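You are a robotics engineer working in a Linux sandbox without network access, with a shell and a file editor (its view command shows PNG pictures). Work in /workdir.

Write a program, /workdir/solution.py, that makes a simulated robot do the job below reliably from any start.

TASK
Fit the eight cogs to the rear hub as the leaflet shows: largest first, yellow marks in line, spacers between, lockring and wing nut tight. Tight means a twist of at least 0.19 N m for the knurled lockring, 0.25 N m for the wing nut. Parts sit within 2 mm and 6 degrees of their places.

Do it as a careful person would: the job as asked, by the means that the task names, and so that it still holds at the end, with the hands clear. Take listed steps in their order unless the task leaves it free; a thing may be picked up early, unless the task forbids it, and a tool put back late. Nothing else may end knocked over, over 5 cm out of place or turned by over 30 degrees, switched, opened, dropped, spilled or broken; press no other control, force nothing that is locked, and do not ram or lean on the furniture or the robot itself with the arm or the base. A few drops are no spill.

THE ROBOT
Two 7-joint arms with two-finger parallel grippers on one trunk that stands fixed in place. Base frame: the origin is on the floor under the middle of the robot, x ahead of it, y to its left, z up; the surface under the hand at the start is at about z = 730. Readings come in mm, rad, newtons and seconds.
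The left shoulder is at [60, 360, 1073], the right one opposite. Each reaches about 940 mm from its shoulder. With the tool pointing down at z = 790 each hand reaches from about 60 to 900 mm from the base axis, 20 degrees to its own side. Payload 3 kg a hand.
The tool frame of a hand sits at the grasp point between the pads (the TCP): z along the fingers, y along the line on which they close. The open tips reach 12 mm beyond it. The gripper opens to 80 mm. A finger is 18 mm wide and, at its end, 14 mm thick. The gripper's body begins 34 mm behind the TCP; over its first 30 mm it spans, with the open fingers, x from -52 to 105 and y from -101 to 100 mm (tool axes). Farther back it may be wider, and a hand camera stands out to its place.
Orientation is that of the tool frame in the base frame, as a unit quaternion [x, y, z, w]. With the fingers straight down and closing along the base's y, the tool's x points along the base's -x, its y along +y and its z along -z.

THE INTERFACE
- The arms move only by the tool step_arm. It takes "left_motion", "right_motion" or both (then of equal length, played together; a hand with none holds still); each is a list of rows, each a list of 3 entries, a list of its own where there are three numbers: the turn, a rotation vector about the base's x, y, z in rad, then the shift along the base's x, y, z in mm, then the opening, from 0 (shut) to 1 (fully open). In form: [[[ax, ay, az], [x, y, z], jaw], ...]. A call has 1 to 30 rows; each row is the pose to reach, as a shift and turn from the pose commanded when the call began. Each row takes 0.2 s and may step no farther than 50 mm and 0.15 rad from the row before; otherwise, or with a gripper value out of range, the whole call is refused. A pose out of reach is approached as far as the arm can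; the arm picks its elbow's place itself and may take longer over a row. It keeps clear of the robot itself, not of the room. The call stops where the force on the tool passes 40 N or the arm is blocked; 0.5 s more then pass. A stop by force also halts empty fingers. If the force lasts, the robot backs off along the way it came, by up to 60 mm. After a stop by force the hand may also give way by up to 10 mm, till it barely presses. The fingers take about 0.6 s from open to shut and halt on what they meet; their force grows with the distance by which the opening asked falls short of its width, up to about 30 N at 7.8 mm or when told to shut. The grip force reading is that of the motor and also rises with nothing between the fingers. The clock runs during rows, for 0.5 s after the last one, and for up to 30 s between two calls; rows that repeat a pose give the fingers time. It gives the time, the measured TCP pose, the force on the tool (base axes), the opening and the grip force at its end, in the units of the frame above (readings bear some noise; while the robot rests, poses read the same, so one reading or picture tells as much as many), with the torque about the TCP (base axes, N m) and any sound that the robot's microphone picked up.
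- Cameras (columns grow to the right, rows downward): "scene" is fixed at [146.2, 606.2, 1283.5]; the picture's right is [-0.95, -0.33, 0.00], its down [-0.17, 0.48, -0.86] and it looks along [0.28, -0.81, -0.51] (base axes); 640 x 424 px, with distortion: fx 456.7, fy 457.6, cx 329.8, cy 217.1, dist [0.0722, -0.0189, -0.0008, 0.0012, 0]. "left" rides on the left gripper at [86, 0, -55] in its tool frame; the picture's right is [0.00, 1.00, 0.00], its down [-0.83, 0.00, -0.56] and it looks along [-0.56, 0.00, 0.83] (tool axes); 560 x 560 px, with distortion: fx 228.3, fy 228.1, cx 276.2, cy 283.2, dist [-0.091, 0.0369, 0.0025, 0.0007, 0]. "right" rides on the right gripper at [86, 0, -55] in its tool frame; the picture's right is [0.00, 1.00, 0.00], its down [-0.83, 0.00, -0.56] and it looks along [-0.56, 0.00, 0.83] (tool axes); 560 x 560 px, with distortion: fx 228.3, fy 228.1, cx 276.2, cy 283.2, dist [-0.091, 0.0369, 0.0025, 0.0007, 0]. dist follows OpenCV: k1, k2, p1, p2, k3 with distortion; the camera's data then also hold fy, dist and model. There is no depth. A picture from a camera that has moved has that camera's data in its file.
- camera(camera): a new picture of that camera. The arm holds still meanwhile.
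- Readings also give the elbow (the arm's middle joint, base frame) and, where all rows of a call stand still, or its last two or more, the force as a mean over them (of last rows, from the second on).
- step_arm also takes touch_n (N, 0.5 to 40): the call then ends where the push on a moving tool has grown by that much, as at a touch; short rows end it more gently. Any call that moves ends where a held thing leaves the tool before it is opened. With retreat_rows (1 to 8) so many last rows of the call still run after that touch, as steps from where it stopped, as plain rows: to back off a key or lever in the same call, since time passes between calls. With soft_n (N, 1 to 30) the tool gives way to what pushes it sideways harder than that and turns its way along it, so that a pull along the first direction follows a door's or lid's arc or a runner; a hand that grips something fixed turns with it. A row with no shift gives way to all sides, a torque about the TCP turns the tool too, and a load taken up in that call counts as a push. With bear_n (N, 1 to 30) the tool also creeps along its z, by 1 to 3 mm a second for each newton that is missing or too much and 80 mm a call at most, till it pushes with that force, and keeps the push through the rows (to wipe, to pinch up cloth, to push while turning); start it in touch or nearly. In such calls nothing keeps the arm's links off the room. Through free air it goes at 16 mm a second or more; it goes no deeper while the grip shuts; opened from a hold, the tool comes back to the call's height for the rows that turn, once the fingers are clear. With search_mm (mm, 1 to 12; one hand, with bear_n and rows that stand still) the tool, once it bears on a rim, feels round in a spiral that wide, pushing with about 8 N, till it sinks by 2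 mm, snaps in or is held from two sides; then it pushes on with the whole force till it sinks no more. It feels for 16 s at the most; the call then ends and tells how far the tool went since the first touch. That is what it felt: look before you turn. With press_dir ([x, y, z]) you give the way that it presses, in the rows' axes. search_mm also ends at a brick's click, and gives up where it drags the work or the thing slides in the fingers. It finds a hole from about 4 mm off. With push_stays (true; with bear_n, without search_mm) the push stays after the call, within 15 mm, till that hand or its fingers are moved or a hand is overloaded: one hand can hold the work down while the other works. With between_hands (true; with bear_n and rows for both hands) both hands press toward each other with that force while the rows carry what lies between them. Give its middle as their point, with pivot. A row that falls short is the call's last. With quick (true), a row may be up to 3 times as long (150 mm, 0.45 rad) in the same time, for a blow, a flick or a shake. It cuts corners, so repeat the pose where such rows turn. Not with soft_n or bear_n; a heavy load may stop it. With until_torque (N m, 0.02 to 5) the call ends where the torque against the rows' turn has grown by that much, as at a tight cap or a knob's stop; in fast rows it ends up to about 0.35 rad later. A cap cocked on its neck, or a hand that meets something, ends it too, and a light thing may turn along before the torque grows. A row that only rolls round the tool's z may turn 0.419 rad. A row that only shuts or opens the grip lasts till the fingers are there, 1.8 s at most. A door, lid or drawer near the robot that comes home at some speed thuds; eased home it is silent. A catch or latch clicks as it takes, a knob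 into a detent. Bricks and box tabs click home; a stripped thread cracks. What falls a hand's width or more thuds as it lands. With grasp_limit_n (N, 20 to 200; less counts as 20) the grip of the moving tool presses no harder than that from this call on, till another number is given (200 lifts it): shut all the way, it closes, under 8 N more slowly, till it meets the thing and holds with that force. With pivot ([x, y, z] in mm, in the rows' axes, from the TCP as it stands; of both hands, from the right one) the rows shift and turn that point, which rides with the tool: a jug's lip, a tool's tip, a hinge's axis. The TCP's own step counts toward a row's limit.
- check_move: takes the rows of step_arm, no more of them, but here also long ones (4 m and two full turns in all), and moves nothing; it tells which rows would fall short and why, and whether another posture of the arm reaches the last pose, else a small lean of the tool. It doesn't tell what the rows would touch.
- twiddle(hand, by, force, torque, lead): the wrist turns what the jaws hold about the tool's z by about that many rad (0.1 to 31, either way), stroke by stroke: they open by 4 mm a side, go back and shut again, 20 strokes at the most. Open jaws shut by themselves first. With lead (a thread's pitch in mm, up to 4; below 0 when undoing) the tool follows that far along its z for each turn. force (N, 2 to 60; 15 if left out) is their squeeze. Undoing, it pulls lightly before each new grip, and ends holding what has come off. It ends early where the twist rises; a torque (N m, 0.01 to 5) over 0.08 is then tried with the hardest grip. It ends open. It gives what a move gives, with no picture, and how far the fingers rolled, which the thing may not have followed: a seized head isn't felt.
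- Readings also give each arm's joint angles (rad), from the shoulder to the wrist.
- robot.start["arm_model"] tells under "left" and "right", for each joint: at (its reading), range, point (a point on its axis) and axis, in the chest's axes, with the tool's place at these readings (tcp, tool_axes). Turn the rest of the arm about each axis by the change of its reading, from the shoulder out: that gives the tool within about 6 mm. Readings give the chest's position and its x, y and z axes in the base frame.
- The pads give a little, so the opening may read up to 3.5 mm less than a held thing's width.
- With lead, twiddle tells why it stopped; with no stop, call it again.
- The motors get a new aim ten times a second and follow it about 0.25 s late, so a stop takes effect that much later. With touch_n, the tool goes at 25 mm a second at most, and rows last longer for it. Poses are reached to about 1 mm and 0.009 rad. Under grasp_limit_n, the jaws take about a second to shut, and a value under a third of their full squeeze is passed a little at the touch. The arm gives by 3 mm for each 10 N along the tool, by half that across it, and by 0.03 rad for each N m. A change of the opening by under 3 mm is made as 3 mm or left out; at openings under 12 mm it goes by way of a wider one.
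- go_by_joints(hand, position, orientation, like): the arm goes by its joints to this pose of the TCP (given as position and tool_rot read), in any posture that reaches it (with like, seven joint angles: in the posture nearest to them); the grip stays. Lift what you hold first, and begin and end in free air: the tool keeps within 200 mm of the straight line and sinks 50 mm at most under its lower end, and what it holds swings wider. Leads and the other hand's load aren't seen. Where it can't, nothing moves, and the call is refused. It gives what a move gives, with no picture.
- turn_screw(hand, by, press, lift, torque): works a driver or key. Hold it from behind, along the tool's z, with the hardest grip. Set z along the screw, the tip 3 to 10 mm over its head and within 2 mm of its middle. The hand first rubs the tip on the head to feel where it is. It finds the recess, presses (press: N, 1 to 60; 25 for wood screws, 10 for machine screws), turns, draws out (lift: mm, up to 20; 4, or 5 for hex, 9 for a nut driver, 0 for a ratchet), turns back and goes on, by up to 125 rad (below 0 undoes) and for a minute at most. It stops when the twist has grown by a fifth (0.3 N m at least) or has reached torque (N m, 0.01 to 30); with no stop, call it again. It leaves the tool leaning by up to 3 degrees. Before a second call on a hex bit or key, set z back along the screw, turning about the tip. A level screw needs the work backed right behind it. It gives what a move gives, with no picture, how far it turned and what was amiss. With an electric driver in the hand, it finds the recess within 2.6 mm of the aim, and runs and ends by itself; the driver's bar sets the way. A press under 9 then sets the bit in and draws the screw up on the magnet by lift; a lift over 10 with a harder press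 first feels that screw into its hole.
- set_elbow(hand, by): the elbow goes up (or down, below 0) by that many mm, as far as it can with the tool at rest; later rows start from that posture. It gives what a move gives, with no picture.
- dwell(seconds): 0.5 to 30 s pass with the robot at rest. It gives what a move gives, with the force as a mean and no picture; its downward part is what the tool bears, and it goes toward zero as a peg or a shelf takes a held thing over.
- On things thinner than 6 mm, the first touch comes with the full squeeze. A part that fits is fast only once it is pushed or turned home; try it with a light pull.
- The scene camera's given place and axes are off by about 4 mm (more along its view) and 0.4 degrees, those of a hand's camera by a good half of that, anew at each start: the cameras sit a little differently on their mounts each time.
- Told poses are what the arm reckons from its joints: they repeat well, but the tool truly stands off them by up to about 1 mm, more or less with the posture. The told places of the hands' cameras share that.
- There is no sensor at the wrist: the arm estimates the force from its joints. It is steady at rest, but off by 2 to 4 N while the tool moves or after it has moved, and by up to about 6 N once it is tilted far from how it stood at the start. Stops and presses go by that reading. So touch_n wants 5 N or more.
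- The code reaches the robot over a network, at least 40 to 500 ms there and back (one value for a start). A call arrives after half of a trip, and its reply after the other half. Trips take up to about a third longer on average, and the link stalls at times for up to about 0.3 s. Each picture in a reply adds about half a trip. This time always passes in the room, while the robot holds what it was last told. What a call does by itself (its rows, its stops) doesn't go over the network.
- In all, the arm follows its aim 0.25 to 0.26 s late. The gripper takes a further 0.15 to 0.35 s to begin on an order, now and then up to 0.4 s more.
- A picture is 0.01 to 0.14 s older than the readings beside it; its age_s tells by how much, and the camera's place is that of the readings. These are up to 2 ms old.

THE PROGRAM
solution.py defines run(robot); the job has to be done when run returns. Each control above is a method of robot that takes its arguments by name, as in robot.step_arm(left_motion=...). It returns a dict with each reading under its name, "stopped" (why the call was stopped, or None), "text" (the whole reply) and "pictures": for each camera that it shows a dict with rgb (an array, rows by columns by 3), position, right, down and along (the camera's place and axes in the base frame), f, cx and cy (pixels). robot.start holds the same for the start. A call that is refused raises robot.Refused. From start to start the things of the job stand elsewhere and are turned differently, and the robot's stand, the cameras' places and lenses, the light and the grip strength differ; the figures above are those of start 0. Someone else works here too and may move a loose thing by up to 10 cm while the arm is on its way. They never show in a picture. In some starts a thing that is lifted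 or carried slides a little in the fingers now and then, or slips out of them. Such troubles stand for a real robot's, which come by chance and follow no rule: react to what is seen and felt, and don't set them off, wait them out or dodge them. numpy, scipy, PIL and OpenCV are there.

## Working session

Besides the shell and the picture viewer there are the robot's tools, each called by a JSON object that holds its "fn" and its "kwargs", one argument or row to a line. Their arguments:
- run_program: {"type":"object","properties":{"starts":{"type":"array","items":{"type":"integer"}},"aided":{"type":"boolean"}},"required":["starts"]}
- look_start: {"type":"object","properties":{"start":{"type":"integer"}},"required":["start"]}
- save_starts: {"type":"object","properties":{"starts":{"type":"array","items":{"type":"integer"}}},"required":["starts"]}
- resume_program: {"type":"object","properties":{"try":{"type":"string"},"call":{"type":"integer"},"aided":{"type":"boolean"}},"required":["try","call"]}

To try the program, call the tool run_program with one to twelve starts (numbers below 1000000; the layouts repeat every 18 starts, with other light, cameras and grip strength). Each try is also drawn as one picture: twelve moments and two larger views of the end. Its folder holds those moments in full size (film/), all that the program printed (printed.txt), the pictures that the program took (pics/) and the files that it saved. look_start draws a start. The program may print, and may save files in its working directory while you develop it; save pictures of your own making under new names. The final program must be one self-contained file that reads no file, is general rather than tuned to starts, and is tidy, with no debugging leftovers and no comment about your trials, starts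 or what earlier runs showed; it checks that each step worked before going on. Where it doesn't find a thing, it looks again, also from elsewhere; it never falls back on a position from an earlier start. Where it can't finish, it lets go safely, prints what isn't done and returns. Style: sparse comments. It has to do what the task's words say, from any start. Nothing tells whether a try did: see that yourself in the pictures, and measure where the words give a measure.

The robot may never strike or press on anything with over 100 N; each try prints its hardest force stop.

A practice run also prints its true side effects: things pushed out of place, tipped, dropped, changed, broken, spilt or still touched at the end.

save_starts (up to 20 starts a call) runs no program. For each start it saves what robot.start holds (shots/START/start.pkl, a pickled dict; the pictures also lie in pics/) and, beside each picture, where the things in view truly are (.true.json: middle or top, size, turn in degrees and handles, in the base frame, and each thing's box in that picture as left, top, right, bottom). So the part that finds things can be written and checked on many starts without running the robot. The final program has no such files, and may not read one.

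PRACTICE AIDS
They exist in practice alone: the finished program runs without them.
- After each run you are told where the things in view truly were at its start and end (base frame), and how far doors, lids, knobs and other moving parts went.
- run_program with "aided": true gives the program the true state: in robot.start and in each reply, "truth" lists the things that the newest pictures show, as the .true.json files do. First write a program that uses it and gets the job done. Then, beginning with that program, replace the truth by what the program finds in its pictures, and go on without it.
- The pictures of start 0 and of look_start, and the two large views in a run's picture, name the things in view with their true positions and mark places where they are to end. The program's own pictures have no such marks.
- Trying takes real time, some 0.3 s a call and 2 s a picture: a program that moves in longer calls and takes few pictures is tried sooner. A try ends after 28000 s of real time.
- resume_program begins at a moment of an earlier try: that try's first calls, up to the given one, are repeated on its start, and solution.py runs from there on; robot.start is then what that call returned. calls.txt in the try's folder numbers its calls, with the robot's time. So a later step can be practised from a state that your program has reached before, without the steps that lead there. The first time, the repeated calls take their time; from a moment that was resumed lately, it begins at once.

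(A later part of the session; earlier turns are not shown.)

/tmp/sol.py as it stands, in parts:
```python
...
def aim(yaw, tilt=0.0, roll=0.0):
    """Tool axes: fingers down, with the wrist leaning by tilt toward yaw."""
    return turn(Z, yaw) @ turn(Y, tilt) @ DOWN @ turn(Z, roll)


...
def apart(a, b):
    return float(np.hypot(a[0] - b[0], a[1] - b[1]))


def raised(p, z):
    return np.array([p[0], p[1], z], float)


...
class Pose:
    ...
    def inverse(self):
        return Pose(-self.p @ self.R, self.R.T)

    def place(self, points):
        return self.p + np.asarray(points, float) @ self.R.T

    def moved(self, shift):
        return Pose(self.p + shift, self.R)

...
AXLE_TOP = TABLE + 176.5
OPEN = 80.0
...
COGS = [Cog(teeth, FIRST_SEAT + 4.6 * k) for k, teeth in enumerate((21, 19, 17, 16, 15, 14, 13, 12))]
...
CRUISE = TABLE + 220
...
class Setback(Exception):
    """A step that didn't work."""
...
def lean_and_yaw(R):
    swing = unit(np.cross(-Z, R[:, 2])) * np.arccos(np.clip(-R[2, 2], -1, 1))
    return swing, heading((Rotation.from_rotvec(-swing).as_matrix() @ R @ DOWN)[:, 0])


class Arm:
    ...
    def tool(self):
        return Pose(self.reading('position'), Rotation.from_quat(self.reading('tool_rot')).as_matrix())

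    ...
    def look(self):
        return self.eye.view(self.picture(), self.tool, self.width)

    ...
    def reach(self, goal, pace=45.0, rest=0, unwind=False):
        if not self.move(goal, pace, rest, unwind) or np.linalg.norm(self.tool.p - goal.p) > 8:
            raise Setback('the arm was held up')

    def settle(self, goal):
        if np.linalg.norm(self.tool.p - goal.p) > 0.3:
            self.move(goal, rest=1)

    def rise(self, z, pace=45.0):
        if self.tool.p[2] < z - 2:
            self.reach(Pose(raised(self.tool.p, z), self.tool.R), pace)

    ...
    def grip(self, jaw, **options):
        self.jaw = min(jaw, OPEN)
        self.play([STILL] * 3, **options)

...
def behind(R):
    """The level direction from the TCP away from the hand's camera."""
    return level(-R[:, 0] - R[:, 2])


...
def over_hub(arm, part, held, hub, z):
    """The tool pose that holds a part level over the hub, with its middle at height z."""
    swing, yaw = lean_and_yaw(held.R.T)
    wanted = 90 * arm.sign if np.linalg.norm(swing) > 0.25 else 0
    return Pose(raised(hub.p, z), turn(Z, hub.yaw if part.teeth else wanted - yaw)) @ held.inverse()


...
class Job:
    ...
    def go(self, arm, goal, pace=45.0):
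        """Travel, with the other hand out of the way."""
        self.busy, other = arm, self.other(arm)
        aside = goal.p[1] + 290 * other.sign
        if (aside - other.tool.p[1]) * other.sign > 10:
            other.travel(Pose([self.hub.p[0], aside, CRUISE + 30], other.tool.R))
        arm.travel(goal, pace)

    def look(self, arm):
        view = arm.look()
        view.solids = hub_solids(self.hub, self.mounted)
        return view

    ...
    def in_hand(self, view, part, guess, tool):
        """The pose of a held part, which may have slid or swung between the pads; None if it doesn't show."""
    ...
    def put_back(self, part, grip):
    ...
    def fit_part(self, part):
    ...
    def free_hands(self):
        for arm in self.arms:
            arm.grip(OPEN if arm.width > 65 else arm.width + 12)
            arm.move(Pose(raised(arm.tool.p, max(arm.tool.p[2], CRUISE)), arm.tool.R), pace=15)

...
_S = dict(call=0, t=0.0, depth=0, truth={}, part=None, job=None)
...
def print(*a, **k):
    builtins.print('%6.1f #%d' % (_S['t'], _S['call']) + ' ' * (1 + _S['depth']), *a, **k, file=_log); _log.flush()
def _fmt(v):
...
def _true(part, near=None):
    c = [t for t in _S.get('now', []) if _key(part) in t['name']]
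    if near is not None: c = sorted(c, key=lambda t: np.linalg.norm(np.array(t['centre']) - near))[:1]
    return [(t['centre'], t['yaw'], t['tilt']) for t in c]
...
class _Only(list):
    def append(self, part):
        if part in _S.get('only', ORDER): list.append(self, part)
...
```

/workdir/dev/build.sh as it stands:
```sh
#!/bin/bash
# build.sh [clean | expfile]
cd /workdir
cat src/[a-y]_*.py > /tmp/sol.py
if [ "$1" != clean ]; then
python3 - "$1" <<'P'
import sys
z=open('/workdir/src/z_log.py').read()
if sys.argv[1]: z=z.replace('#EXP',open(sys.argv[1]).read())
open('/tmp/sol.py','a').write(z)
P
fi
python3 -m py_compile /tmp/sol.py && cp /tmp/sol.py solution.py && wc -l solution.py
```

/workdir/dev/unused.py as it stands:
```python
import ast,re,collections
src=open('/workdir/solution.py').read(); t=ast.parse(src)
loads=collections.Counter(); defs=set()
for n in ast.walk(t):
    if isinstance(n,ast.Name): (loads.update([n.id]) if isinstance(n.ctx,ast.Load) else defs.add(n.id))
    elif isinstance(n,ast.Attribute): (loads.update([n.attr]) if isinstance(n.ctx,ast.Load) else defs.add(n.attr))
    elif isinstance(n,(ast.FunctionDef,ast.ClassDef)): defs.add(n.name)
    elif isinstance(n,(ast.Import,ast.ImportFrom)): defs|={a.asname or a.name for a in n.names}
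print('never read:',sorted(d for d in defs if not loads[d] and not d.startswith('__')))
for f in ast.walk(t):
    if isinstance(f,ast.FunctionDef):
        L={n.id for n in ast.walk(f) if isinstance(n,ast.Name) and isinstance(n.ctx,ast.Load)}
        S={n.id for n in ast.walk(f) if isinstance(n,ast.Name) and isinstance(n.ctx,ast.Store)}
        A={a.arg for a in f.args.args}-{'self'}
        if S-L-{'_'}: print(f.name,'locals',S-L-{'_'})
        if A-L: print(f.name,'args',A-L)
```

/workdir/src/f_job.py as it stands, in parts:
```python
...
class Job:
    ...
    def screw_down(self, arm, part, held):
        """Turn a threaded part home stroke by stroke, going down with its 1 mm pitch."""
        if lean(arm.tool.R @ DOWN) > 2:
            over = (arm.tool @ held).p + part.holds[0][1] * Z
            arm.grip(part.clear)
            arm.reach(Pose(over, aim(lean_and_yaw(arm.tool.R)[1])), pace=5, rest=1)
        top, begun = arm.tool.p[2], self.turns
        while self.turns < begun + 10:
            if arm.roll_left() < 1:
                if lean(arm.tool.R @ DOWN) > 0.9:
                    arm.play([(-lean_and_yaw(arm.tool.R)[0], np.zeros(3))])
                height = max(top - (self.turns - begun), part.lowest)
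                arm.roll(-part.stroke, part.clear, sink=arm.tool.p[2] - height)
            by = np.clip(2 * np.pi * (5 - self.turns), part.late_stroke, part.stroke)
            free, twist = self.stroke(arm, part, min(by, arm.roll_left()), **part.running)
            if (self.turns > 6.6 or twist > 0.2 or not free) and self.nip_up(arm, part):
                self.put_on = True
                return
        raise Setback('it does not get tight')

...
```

```bash
cd /workdir; dev/sm 042; dev/lg 042_start2 16 34 190
```

```text
042_start15 lockring:.68/-0.1 tw -.01 .21 .55 .32 n13 END 180.1s real 404
042_start2 lockring:.60/0.1 tw .03 .26 .34 .25 n13 END 191.1s real 454
042_start6 lockring:.58/0.7 tw .10 .34 .21 .24 n14 END 176.0s real 419
 32.7 #16 . l 7 324.8 31.7 949.2 y45.5 t34.0 w 55.9 g 0.0 F [-1.3, 1.0, 0.3] Tz -0.14 q7 0.9 
 34.7 #17 . l 6 325.7 31.7 798.5 y44.5 t34.1 w 55.9 g 0.0 F [-0.3, -0.3, -1.0] Tz -0.1 q7 0.6 
 34.7 #18 pin lockring 0.78 P(323.9 31.0 746.0 y-0.0 l0.0) true []
 34.7 #18 < approach Grip(left 324.9 32.0 756.0 y45.0 t34.0 ((34, 10.0), 0))
 37.6 #19 . l 9 324.9 32.0 756.2 y45.2 t34.3 w 55.9 g 0.0 F [-0.3, 0.4, -0.4] Tz -0.03 q7 0.5 {touch_n: 8} 
 39.8 #20 . l 3 325.2 32.3 756.3 y45.1 t34.0 w 40.0 g 18.5 F [-0.6, 0.0, 0.1] Tz -0.01 q7 0.5 {grasp_limit_n: 20} 
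 41.1 #21 . l 3 325.3 32.3 756.3 y45.1 t34.0 w 39.8 g 33.6 F [-0.7, 0.0, 0.2] Tz 0.0 q7 0.5 {grasp_limit_n: 200} 
 42.6 #22 . l 4 325.3 31.9 771.4 y45.1 t33.9 w 39.8 g 33.4 F [-0.8, -0.3, -0.7] Tz -0.22 q7 0.6 
 44.2 #23 . l 4 325.8 32.6 942.0 y45.1 t33.8 w 39.8 g 33.2 F [-1.0, -0.4, 0.2] Tz -0.14 q7 0.9 
 46.5 #24 . l 8 480.1 6.7 941.8 y89.9 t34.4 w 39.8 g 33.0 F [-0.2, 0.1, 0.1] Tz -0.18 q7 1.3 
 46.5 #25 < in_hand P(480.1 4.7 931.8 y45.0 l0.5) q 0.78 true []
 46.5 #25 < spot_hub True P(479.8 -64.8 870.5 y-179.9 l0.0) agree 0.67
 49.2 #26 . l 7 479.9 -62.9 940.9 y90.0 t33.9 w 39.8 g 32.8 F [0.2, 0.6, 0.4] Tz -0.02 q7 1.5 
 49.2 #27 < in_hand P(479.9 -64.8 930.9 y45.0 l0.1) q 0.72 true []
 49.2 #27 < spot_hub True P(479.8 -64.8 870.5 y-179.9 l0.0) agree 0.67
 52.9 #28 . l 11 479.8 -63.0 890.5 y90.0 t33.9 w 39.8 g 33.0 F [-1.7, 1.3, 0.8] Tz -0.02 q7 1.4 {touch_n: 8} 
 54.0 #29 . l 2 479.6 -63.1 890.4 y90.0 t33.9 w 39.8 g 32.9 F [-1.9, 1.2, 0.6] Tz -0.01 q7 1.4 
 71.4 #30 . l 3 480.5 -63.7 889.0 y89.8 t34.1 w 39.8 g 33.0 F [-9.8, -0.3, 6.6] Tz -0.08 q7 1.4 FEEL [1.0, -0.6, 0.5]]
 71.4 #30 < deep_enough True P(480.5 -65.6 879.0 y44.8 l0.3)
 71.4 #30 > screw_down left lockring P(-4.0 -0.0 9.4 y-129.7 l146.0)
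 74.0 #31 . l 3 479.0 -63.9 888.8 y89.7 t34.1 w 51.7 g 0.1 F [-0.5, 0.2, 0.3] Tz -0.08 q7 1.3 
 76.0 #32 . l 6 485.0 -63.9 886.9 y90.0 t0.5 w 52.3 g 1.4 F [-4.4, -0.7, -0.1] Tz -0.08 q7 2.1 
 79.9 #33 . l 13 483.6 -66.4 887.0 y-173.7 t0.4 w 39.8 g 33.9 F [-5.2, -3.2, 0.3] Tz -0.1 q7 -2.2 
 82.0 #34 . l 3 484.1 -66.3 887.4 y-173.7 t0.3 w 51.7 g 0.1 F [-0.5, -0.3, -0.4] Tz -0.1 q7 -2.2 
 82.0 #34 < let_go 0.00
```

```bash
cd /workdir; for s in 15 6; do grep -A4 "> screw_down" runs/042_start$s/log.txt | cut -c1-130; done; python3 - <<'E'
f='src/f_job.py'; s=open(f).read()
s=s.replace('''            over = (arm.tool @ held).p + part.holds[0][1] * Z
            arm.grip(part.clear)
            arm.reach(Pose(over, aim(lean_and_yaw(arm.tool.R)[1])), pace=5, rest=1)
''','''            over = Pose((arm.tool @ held).p + part.holds[0][1] * Z, aim(lean_and_yaw(arm.tool.R)[1]))
            arm.grip(part.clear + 10)
            arm.reach(over, pace=5, rest=2)
            arm.settle(over)
''')
open(f,'w').write(s)
E
dev/mk dev/plan_0.py
```

```text
  69.2 #32   > screw_down right lockring P(-1.5 -0.2 10.1 y118.5 l160.0)
  71.2 #33    . r step 3 479.8 -67.0 889.2 y-93.7 t19.6 w 51.8 g 0.1 F [-0.5, -0.9, 1.9] Tz 0.03 q 0.4 0.2 0.2 2.5 0.7 0.4 1.6  
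  72.8 #34    . r step 4 482.4 -65.1 887.5 y-93.7 t0.5 w 51.8 g 0.1 F [-0.7, -0.3, 2.4] Tz -0.09 q 1.2 0.2 -0.6 2.3 0.3 0.6 2.1  
  75.9 #35    . r step 13 482.3 -64.9 887.3 y170.4 t0.4 w 51.8 g 0.1 F [-0.7, -0.1, 1.2] Tz -0.05 q 0.6 0.2 0.0 2.4 0.0 0.6 -2.4  
  79.1 #36    . r step 12 480.4 -61.7 886.5 y-76.2 t0.5 w 39.8 g 35.8 F [-3.3, 6.3, 1.1] Tz -0.01 q 1.2 0.2 -0.6 2.3 0.2 0.6 1.8  
  64.4 #29   > screw_down left lockring P(-4.3 -0.1 9.2 y-115.6 l146.0)
  66.4 #30    . l step 3 580.5 -113.2 889.4 y92.0 t33.1 w 51.7 g 0.0 F [1.0, 1.8, -0.3] Tz -0.15 q 0.6 0.6 0.1 1.8 0.8 0.5 1.6  
  68.2 #31    . l step 6 581.3 -113.6 886.1 y91.9 t0.3 w 51.7 g 0.1 F [0.0, 1.0, -0.9] Tz -0.05 q 1.2 0.8 -0.6 1.5 0.5 1.0 2.1  
  71.8 #32    . l step 13 579.3 -114.6 885.0 y-171.6 t0.2 w 40.0 g 30.4 F [-4.6, -2.5, -1.2] Tz 0.0 q 0.5 0.7 0.2 1.6 -0.2 0.9 -2.
  71.8 #32    > let_go 52
1768 solution.py
```

{"fn": "run_program", "kwargs": {
  "starts": [105]
}}

```text
start 105: the program ran to its end; ended at 1204 s after 562 calls; force stops 0; side effects: none; picture: runs/043_start105/film.png
truly, at the start (base frame, mm): twenty-one tooth cog middle [445.0, 150.0, 762.0], turned -80.0 degrees; cog spacer middle [550.0, -190.0, 756.0], turned -90.0 degrees; nineteen tooth cog middle [340.0, 245.0, 762.0], turned -115.0 degrees; cog spacer middle [550.0, -270.0, 756.0], turned -90.0 degrees; seventeen tooth cog middle [560.0, 150.0, 762.0], turned -60.0 degrees; cog spacer middle [550.0, -350.0, 756.0], turned -90.0 degrees; sixteen tooth cog middle [560.0, 255.0, 762.0], turned -105.0 degrees; cog spacer middle [475.0, -230.0, 756.0], turned -90.0 degrees; fifteen tooth cog middle [332.0, 135.0, 762.0], turned -90.0 degrees; cog spacer middle [475.0, -310.0, 756.0],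 turned -90.0 degrees; fourteen tooth cog middle [445.0, 260.0, 762.0], turned -70.0 degrees; cog spacer middle [475.0, -390.0, 756.0], turned -90.0 degrees; thirteen tooth cog middle [560.0, 55.0, 762.0], turned -125.0 degrees; cog spacer middle [400.0, -190.0, 756.0], turned -90.0 degrees; twelve tooth cog middle [445.0, 47.0, 762.0], turned -75.0 degrees; axle sleeve middle [395.0, -386.0, 748.0], turned -176.0 degrees
truly, at the end (base frame, mm): twenty-one tooth cog middle [480.0, -65.0, 835.0], turned -90.0 degrees; nineteen tooth cog middle [480.0, -65.0, 839.0], turned -90.0 degrees; seventeen tooth cog middle [480.0, -65.0, 844.0], turned -89.0 degrees; cog spacer middle [480.0, -65.0, 860.0], turned -92.0 degrees; sixteen tooth cog middle [480.0, -65.0, 849.0], turned -90.0 degrees; fifteen tooth cog middle [480.0, -65.0, 853.0], turned -90.0 degrees; fourteen tooth cog middle [480.0, -65.0, 858.0], turned -90.0 degrees; cog spacer middle [480.0, -65.0, 865.0], turned -28.0 degrees; thirteen tooth cog middle [480.0, -65.0, 862.0], turned -90.0 degrees; twelve tooth cog middle [480.0, -65.0, 867.0], turned -90.0 degrees; axle sleeve middle [481.0, -65.0, 881.0], turned -176.0 degrees; axle washer middle [481.0, -65.0, 891.0], turned -89.0 degrees; knurled lockring middle [480.0, -65.0, 872.0], turned 26.0 degrees; wing nut middle [480.0, -65.0, 904.0], turned -123.0 degrees; clamped rear hub middle [480.0, -65.0, 822.0], turned -90.0 degrees; hub leaflet middle [773.0, 34.0, 863.0], turned -91.0 degrees
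```

```bash
cd /workdir; dev/sm 043; grep -E "approach Grip|pin lock" runs/043_start105/log.txt | tail -7 | cut -c1-150
```

```text
043_start105 s1:.68/3.0 s4:.68/3.1 lockring:.65/0.5 tw .04 .27 .26 .39 n13 wing nut:.62/-0.1 tw -.12 .10 .71 .84 n15 END 1203.6s real 10535
 674.7 #347   < approach Grip(right 475.4 -389.5 764.3 y-62.0 t0.0 ((0, 7.8), 0)) cpu 0.2
 721.1 #371   < approach Grip(left 445.3 47.2 770.3 y-25.1 t0.0 ((0, 8.3), 0)) cpu 0.2
 766.6 #394    pin lockring 0.82 P(326.3 31.2 746.0 y0.0 l0.0) true []
 766.6 #394   < approach Grip(left 326.3 31.2 755.5 y0.0 t0.0 ((0, 9.5), 0)) cpu 0.3
 903.5 #448   < approach Grip(right 395.5 -386.3 758.0 y-90.0 t20.0 ((20, 10.0), 0)) cpu 0.3
 953.7 #473   < approach Grip(right 340.9 -124.6 756.0 y0.0 t0.0 ((0, 4.0), 0)) cpu 0.3
 997.5 #495   < approach Grip(right 340.3 -335.5 756.0 y-89.9 t20.0 ((20, 11.0), 0)) cpu 0.2
```

```bash
cd /workdir; grep -E "=====" runs/043_start105/log.txt | sed -E 's/ +/ /g; s/=+ //' | tr '\n' ';'; echo; for d in runs/037* runs/035*; do echo -n "$(basename $d) $(grep -E ' real [0-9]+$' $d/log.txt | tail -1 | sed -E 's/ +/ /g') $(stat -c %y $d/log.txt | cut -c12-19); "; done; echo; grep -E "=====" runs/037_start101/log.txt | sed -E 's/ +/ /g; s/=+ //' | tr '\n' ';'; uptime
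```

```text
 23.0 #15 21-tooth cog real 36; 150.9 #66 spacer 1 real 359; 191.5 #87 19-tooth cog real 466; 236.7 #112 spacer 2 real 601; 281.1 #136 17-tooth cog real 744; 328.0 #159 spacer 3 real 918; 370.1 #182 16-tooth cog real 1118; 413.0 #205 spacer 4 real 1406; 456.7 #228 15-tooth cog real 1725; 497.4 #251 spacer 5 real 2008; 538.6 #274 14-tooth cog real 2347; 585.3 #297 spacer 6 real 2880; 627.6 #320 13-tooth cog real 3326; 670.0 #344 spacer 7 real 3823; 711.6 #366 12-tooth cog real 4243; 758.6 #390 lockring real 4742; 898.7 #445 sleeve real 6608; 944.3 #468 washer real 7068; 991.4 #491 wing nut real 7401;
037_start100 1107.8 #561 real 9207 10:19:04; 037_start101 1157.9 #574 real 10108 10:33:09; 037_start102 1281.2 #597 real 10770 10:45:04; 037_start103 1249.4 #565 real 10268 10:36:43; 037_start104 1115.7 #570 real 10263 10:36:09; 037_start105 1626.2 #994 real 6258 09:29:55; 037_start106 1870.6 #1095 real 10053 10:32:43; 037_start107 1213.1 #623 real 9069 10:16:17; 037_start95 1146.1 #571 real 10191 10:34:35; 037_start96 1112.6 #568 real 9936 10:30:19; 037_start98 1175.7 #568 real 10355 10:37:18; 037_start99 1138.3 #573 real 10589 10:41:36; 035_start84 1020.9 #556 real 10085 06:53:03; 035_start85 1197.1 #560 real 9943 06:50:43; 035_start86 1143.0 #566 real 10392 06:57:42; 035_start87 1066.8 #565 real 8712 06:29:36; 035_start88 1058.7 #559 real 9784 06:48:00; 035_start89 1123.2 #557 real 10151 06:53:41; 035_start90 1153.2 #625 real 10015 06:51:21; 035_start91 1140.1 #594 real 9161 06:36:42; 035_start92 1281.2 #565 real 10494 06:59:46; 035_start93 1038.6 #562 real 9403 06:40:41; 035_start94 1388.1 #623 real 11026 07:07:47; 035_start97 1483.6 #930 real 10748 07:03:09; 
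 21.4 #15 21-tooth cog real 51; 134.1 #65 spacer 1 real 359; 176.4 #87 19-tooth cog real 534; 223.7 #112 spacer 2 real 779; 264.1 #136 17-tooth cog real 985; 301.2 #159 spacer 3 real 1178; 352.7 #182 16-tooth cog real 1728; 404.6 #205 spacer 4 real 2124; 456.8 #237 15-tooth cog real 2331; 492.8 #260 spacer 5 real 2481; 529.8 #283 14-tooth cog real 2721; 565.9 #306 spacer 6 real 2903; 602.6 #329 13-tooth cog real 3156; 640.4 #353 spacer 7 real 3437; 679.3 #376 12-tooth cog real 3777; 731.1 #400 lockring real 4804; 873.5 #457 sleeve real 6845; 912.8 #479 washer real 7099; 959.5 #503 wing nut real 7586; 15:22:25 up 12:46,  0 users,  load average: 0.00, 0.02, 0.00
```

```bash
cd /workdir; grep -E "< take_stock|> search" runs/040_start4/log.txt | head -14 | sed -E 's/ +/ /g; s/21g.*12g/../' | cut -c1-200; head -c 1500 runs/043_start105/calls.txt; ls runs/043_start105; cat dev/plan_a.py; cat dev/plan_0.py
```

```text
 20.8 #15 < take_stock None cpu 8.8 ..:0.80(445 46 762) log:0.74(341 33 746) war:0.55(340 -125 752) wit:0.71(359 -348 745)
 20.8 #15 > search [sleeve]
 33.8 #19 < take_stock None cpu 1.3 
 40.7 #25 < take_stock None cpu 1.2 
 50.1 #32 < take_stock None cpu 2.4 
 62.2 #41 < take_stock None cpu 2.4 
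 72.6 #48 < take_stock None cpu 3.3 
 82.8 #55 < take_stock None cpu 0.8 
 92.0 #63 < take_stock None cpu 2.7 sle:0.46(262 -250 739)
 120.6 #77 > search [wing nut]
 128.2 #84 < take_stock None cpu 1.4 wit:0.71(331 -371 750)
 163.5 #99 > search [wing nut]
 174.9 #107 < take_stock None cpu 2.0 wit:0.70(525 -380 750)
 203.6 #121 > search [wing nut]
1 2.1 s step_arm
2 2.5 s camera
3 5.0 s step_arm
4 5.4 s camera
5 10.0 s step_arm
6 12.3 s step_arm
7 12.6 s camera
8 15.2 s step_arm
9 15.5 s camera
10 17.6 s step_arm
11 17.9 s camera
12 20.3 s step_arm
13 20.6 s camera
14 23.0 s step_arm
15 23.3 s camera
16 33.6 s step_arm
17 35.8 s step_arm
18 36.1 s camera
19 39.7 s step_arm
20 41.0 s step_arm
21 44.4 s step_arm
22 46.1 s step_arm
23 48.8 s step_arm
24 49.9 s step_arm
25 51.7 s step_arm
26 54.9 s step_arm
27 60.5 s step_arm
28 62.4 s step_arm
29 62.7 s camera
30 65.4 s step_arm
31 65.8 s camera
32 68.6 s step_arm
33 71.8 s step_arm
34 73.7 s step_arm
35 76.8 s step_arm
36 78.6 s step_arm
37 81.0 s step_arm
38 82.1 s step_arm
39 84.7 s step_arm
40 86.0 s step_arm
41 90.8 s step_arm
42 92.5 s step_arm
43 94.0 s step_arm
44 94.2 s camera
45 96.0 s step_arm
46 97.2 s step_arm
47 118.7 s step_arm
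48 120.9 s step_arm
49 123.4 s step_arm
50 125.6 s step_arm
51 126.8 s step_arm
52 128.3 s step_arm
53 131.6 s step_arm
54 132.6 s step_arm
55 133.8 s step_arm
56 135.5 s step_arm
57 136.0 s camera
58 137.6 s step_arm
59 139.4 s step_arm
60 142.7 s step_arm
61 144.4 s step_arm
62 146.3 s step_arm
63 147.5 s step_arm
64 149.2 s step_arm
65 150.9 s step_arm
66 151.2 s camera
67 153.1 s step_arm
68 154.3 s step_arm
69 156.4 s step_arm
70 156.7 s camera
71 159.5 s step_arm
72 162.3 s step_arm
73 164.3 s step_arm
74 165.9 s step_arm
75 167.5 s step_arm
76 169.2 s step_arm
77 169.5 s camera
78 172.1 s step_arm
79 172.4 s camera
80 175.7 s calls.txt
film
film.png
log.txt
looks.pkl
pics
printed.txt
solution.py
def setup(n, robot):
    _S['limit'] = 420
    plan_ = {0: (COGS[7], 'hub'), 1: (COGS[4], 'hub'), 2: (SPACERS[0], 'hub'), 3: (COGS[2], 'hub'), 4: (COGS[1], 'hub'), 5: (COGS[6], 'carry'), 6: (COGS[5], 'lift'),
             8: (SPACERS[0], 'lift'), 9: (COGS[3], 'carry'), 10: (LOCKRING, 'hub'), 11: (COGS[2], 'lift')}
    if n == 7: _S['only'] = [LOCKRING, SLEEVE, WASHER, NUT]; _S['limit'] = 600; return
    part, mode = plan_[n]
    _S['only'], _S['drop'] = [part], {part: mode}
    if part.splined: part.seat = FIRST_SEAT + (part.height - 1.6) / 2
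```

```bash
cd /workdir; dev/build.sh clean; awk 'length>120' solution.py; python3 dev/unused.py; python3 -m pyflakes solution.py 2>&1 | head; grep -n "#" solution.py | grep -v -- "-----" | cut -c1-150
```

```text
1614 solution.py
never read: ['_', 'run']
edges args {'view'}
face_on args {'view'}
guesses args {'fallen'}
support args {'pose'}
spins args {'pose'}
python3.13: No module named pyflakes
93:BRASS = (GOLD, YELLOW)  # in the light and in the shade
94:# log(red / blue) and greenness of each colour, less those of the mat
367:CLEAR = 0.42  # the least quality of a sighting that counts
376:    holds = ((0, 9.0),)  # lean of the hand, and height of the TCP over the middle
377:    sides = range(0, 360, 15)  # turns of the hand about it
378:    stroke = 0.0  # of threaded parts: rad to a stroke
379:    plain = 0.3  # the least quality with which it counts as seen on the hub
466:        self.outline.points[:, :2] *= 1.025  # bright steel looks a little larger than it is
527:    plain = 0.56  # the top of the sleeve looks much like it
593:# the hub's frame: origin on top of the freehub, x toward its yellow stripe
787:FOLDED, STRETCHED = 228.0, 698.0  # the wrist's least and greatest distance from the shoulder
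1001:        tips = floor + (0.5 if part.height > 5 else -0.5)  # for a thin part they have to brush the mat
1060:SIDEWAYS = aim(90, -90, 90)  # the right hand, level, with one finger above the other
1071:        self.turns, self.put_on = 0.0, False  # of the part taken last
1077:    # ---- looking
1195:    # ---- taking a part
1281:        backward = grip.tool.R[:, 0] @ pose.R[:, 2] < 0  # the hand can only lean away from its camera
1298:    # ---- putting it on
1307:        doubt = 0.12 if part.radius > 15 else 0.3  # the distance of a small thing is hard to tell
1483:    # ---- checking
1557:                return True  # what merely hangs on the splines goes down under the next part
```

```bash
cd /workdir; for d in runs/03[0-9]* runs/04*; do [ -f $d/log.txt ] || continue; awk -v d=$(basename $d) '/=========/{p=$0; sub(/.*========= /,"",p); sub(/ real.*/,"",p)} /\. [lr] step/{prev=cur; cur=$0} /left the tool/{split(prev,a," "); split($0,b," "); if (b[12]!="") print d, p, "from", a[7],a[8],a[9], "at", b[7],b[8],b[9]}' $d/log.txt; done | grep -E "^0(30|35|37|43|4[01])" | head -40
```

```text
030_start74 19-tooth cog from 340.0 246.7 769.9 at 340.2 246.8 785.9
030_start74 15-tooth cog from 480.4 -285.0 980.6 at 332.2 137.4 919.7
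030_start77 12-tooth cog from 533.9 -211.2 933.7 at 480.5 -163.8 934.0
030_start78 lockring from 580.2 -115.1 883.5 at 585.5 -104.0 890.5
030_start79 lockring from 580.1 -15.1 880.8 at 570.0 -30.0 891.5
035_start90 12-tooth cog from 481.2 -499.0 980.0 at 445.7 -53.7 931.6
035_start90 wing nut from 323.5 -435.8 755.8 at 323.8 -435.5 771.9
035_start91 17-tooth cog from 559.6 151.4 932.6 at 515.0 -2.4 933.9
035_start94 19-tooth cog from 480.3 -284.5 980.3 at 339.7 247.5 932.9
035_start97 12-tooth cog from 545.1 96.9 933.1 at 634.6 -61.6 933.9
035_start97 lockring from 581.1 0.1 896.6 at 577.1 -7.8 897.3
037_start102 14-tooth cog from 479.6 -285.2 979.4 at 444.6 261.4 919.1
037_start106 17-tooth cog from 580.6 -292.2 980.2 at 660.3 151.4 917.3
037_start106 12-tooth cog from 580.8 -398.9 979.5 at 546.9 47.4 934.0
037_start106 wing nut from 441.1 -335.2 771.8 at 440.3 -335.6 941.6
040_start4 wing nut from 358.9 -349.1 933.7 at 364.3 -326.1 933.6
040_start9 wing nut from 434.5 -228.9 767.0 at 434.7 -228.9 858.5
```

```bash
cd /workdir; for d in 030_start77 035_start91 035_start97; do echo "-- $d"; grep -m1 "spot_hub True" runs/$d/log.txt | cut -c1-90; grep -A400 "left the tool" runs/$d/log.txt | grep -E "left the tool|< take_stock|pin |< approach|! mount|HANG|=====" | head -12 | sed -E 's/ +/ /g; s/ w .*left the tool.*/ SLIP/' | cut -c1-140; done
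```

```text
-- 030_start77
   8.9 #6    < spot_hub True cpu 0.1 P(479.4 -165.4 870.5 y0.0 l0.0) agree 0.55
 668.4 #379 . l step 7 480.5 -163.8 934.0 y-40.2 t0.2 SLIP
 668.4 #379 ! mount it slipped out of the fingers
 690.6 #395 < take_stock None cpu 0.2 
 692.9 #397 < take_stock None cpu 0.1 
 696.6 #400 < take_stock None cpu 0.1 
 701.0 #404 < take_stock None cpu 0.1 
 705.0 #406 < take_stock None cpu 0.4 
 707.6 #408 < take_stock None cpu 0.6 
 713.3 #411 < take_stock None cpu 0.5 
 718.0 #415 < take_stock None cpu 0.5 
 718.0 #415 ! mount it was not found
 743.0 #431 < take_stock None cpu 0.3 
-- 035_start91
  10.7 #7    < spot_hub True cpu 0.1 P(479.1 -65.3 870.5 y0.0 l0.0) agree 0.60
 261.1 #147 . l step 6 515.0 -2.4 933.9 y61.2 t33.9 SLIP
 261.1 #147 ! mount it slipped out of the fingers
 276.0 #159 HANG 0.13 P(484.9 -64.3 863.8 y179.8 l50.3) side 15 true []
 293.4 #172 < take_stock None cpu 9.2 17g:0.70(521 16 762)
 306.4 #175 pin 17-tooth cog 0.64 P(520.6 14.6 762.0 y-166.6 l0.0) true []
 306.4 #175 < approach Grip(left 521.8 15.4 769.5 y33.4 t34.0 ((34, 7.5), 0)) cpu 9.5
 345.9 #193 ========= spacer 3 real 1102
 349.4 #196 pin spacer 3 0.84 P(473.0 -231.3 756.5 y-89.7 l0.0) true []
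 349.4 #196 < approach Grip(right 473.0 -232.8 764.0 y-89.7 t34.0 ((34, 7.5), 0)) cpu 0.1
 382.8 #216 ========= 16-tooth cog real 1291
 386.2 #219 pin 16-tooth cog 0.90 P(560.1 255.0 762.0 y164.9 l0.0) true []
 386.2 #219 < approach Grip(left 560.2 256.4 769.5 y84.9 t34.0 ((34, 7.5), 0)) cpu 0.1
-- 035_start97
  11.0 #7    < spot_hub True cpu 0.1 P(579.2 -15.1 870.5 y0.6 l0.0) agree 0.63
 655.9 #377 . l step 7 634.6 -61.6 933.9 y-40.2 t0.3 SLIP
 655.9 #377 ! mount it slipped out of the fingers
 672.1 #389 HANG 0.21 P(586.5 -15.9 865.4 y126.3 l46.0) side 9 true []
 691.2 #403 < take_stock None cpu 4.1 12g:0.82(622 -101 740)
 701.4 #406 pin 12-tooth cog 0.72 P(622.4 -101.9 739.8 y176.6 l0.0) true []
 701.4 #406 < approach Grip(right 622.4 -101.9 751.5 y116.6 t0.0 ((0, 0.0), 0)) cpu 4.3
 710.5 #410 ! mount the fingers did not close on it
 721.2 #417 pin 12-tooth cog 0.65 P(620.9 -101.4 739.8 y176.5 l0.0) true []
 721.2 #417 < approach Grip(right 620.9 -101.4 751.5 y96.5 t0.0 ((0, 0.0), 0)) cpu 0.2
 722.9 #418 ! mount the fingers met something beside it
 732.9 #425 pin 12-tooth cog 0.70 P(621.0 -101.1 739.8 y176.5 l0.0) true []
 732.9 #425 < approach Grip(right 621.0 -101.1 751.5 y116.5 t0.0 ((0, 0.0), 0)) cpu 0.3
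```

```bash
cd /workdir; cat > dev/plan_c.py <<'E'
SEED = 0
def setup(n, robot):
    rng = np.random.default_rng(n + 500 + SEED)
    order = [COGS[k] for k in rng.permutation([1, 2, 3, 4, 5, 6, 7, 7])][:5]
    _S['limit'] = 760; _S['only'] = [COGS[0]]
    class Done(Exception): pass
    lu0 = Job.line_up
    def lu(self, arm, part, held):
        if part is COGS[0]: return lu0(self, arm, part, held)
        k = _S['n']; _S['n'] += 1
        start = arm.tool
        if k:
            goal = over_hub(arm, part, held, self.hub, AXLE_TOP + 18 + part.height / 2)
            self.go(arm, goal.moved(70 * behind(goal.R)))
            v = self.look(arm); v.solids = []
            pose = self.in_hand(v, part, arm.tool @ held, arm.tool)
            print('REGAINED', part.name, _fmt(pose), _true(part))
            if pose is None: _S['n'] -= 1; raise Setback('not in hand')
        if k >= 2:
            arm.reach(Pose(raised(self.hub.p + [-120, -300 + 60 * COGS.index(part), 0], 800) * [1, 1, 1], arm.tool.R)) if False else None
            self.put_back(part, _S['first']); arm.rise(CRUISE); raise Done
        goal = over_hub(arm, part, held, self.hub, AXLE_TOP + 18 + part.height / 2)
        back = goal.moved(70 * behind(goal.R))
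        t = min(rng.uniform(0.4, 1.3), 1)
        self.go(arm, Pose(raised(_S['first'].tool.p + t * (back.p - _S['first'].tool.p), goal.p[2]), goal.R))
        at = (arm.tool @ held).p
        arm.grip(OPEN); arm.grip(0); self.look(arm)
        T = _true(part)
        print('DROPPED', part.name, 'from %.0f' % apart(at, self.hub.p), 'lies', [(self.hub.inverse().place(np.array(c, float)).round().tolist()[:2], round(c[2]), tl) for c, y, tl in T])
        raise Setback('dropped on purpose')
    Job.line_up = lu
    tk0 = Job.take
    def tk(self, part, grip):
        _S.setdefault('first', grip); return tk0(self, part, grip)
    Job.take = tk
    s0 = Job.search
    def search(self, parts):
        s0(self, parts)
        if len(parts) == 1 and parts[0] not in self.places and _S.get('n'): print('LOST'); raise Done
    Job.search = search
    def stand_clear(self):
        for part in dict.fromkeys(order):
            _S['n'] = 0; _S.pop('first', None); _S['only'].append(part); self.duds = []
            try: self.fit_part(part)
            except Done: self.free_hands()
            except Setback as e: print('GAVE UP', e); self.free_hands()
    Job.stand_clear = stand_clear
E
dev/mk dev/plan_c.py; cat > dev/ct <<'E'
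#!/bin/bash
for d in /workdir/runs/$1*; do echo -n "-- $(basename $d)"; grep -E "DROPPED|REGAINED|LOST|GAVE UP|! mount|limit at|Error|> haul|> tip_up|> turn_over" $d/log.txt | grep -v "dropped on purpose" | sed -E 's/ +/ /g; s/^ ?[0-9.]+ //; s/-tooth cog/T/; s/(#[0-9]+) DROPPED/\n  \1/; s/#[0-9]+ REGAINED \S+ None.*/notheld/; s/#[0-9]+ REGAINED.*/OK/; s/! mount (the fingers |it )?//; s/\. [lr] .*limit at.*/FORCE/; s/> (haul|tip_up|turn_over).*/\1/' | tr '\n' ';' | sed 's/;  #/\n  #/g'; echo; done
E
chmod +x dev/ct
```

```text
1815 solution.py
```

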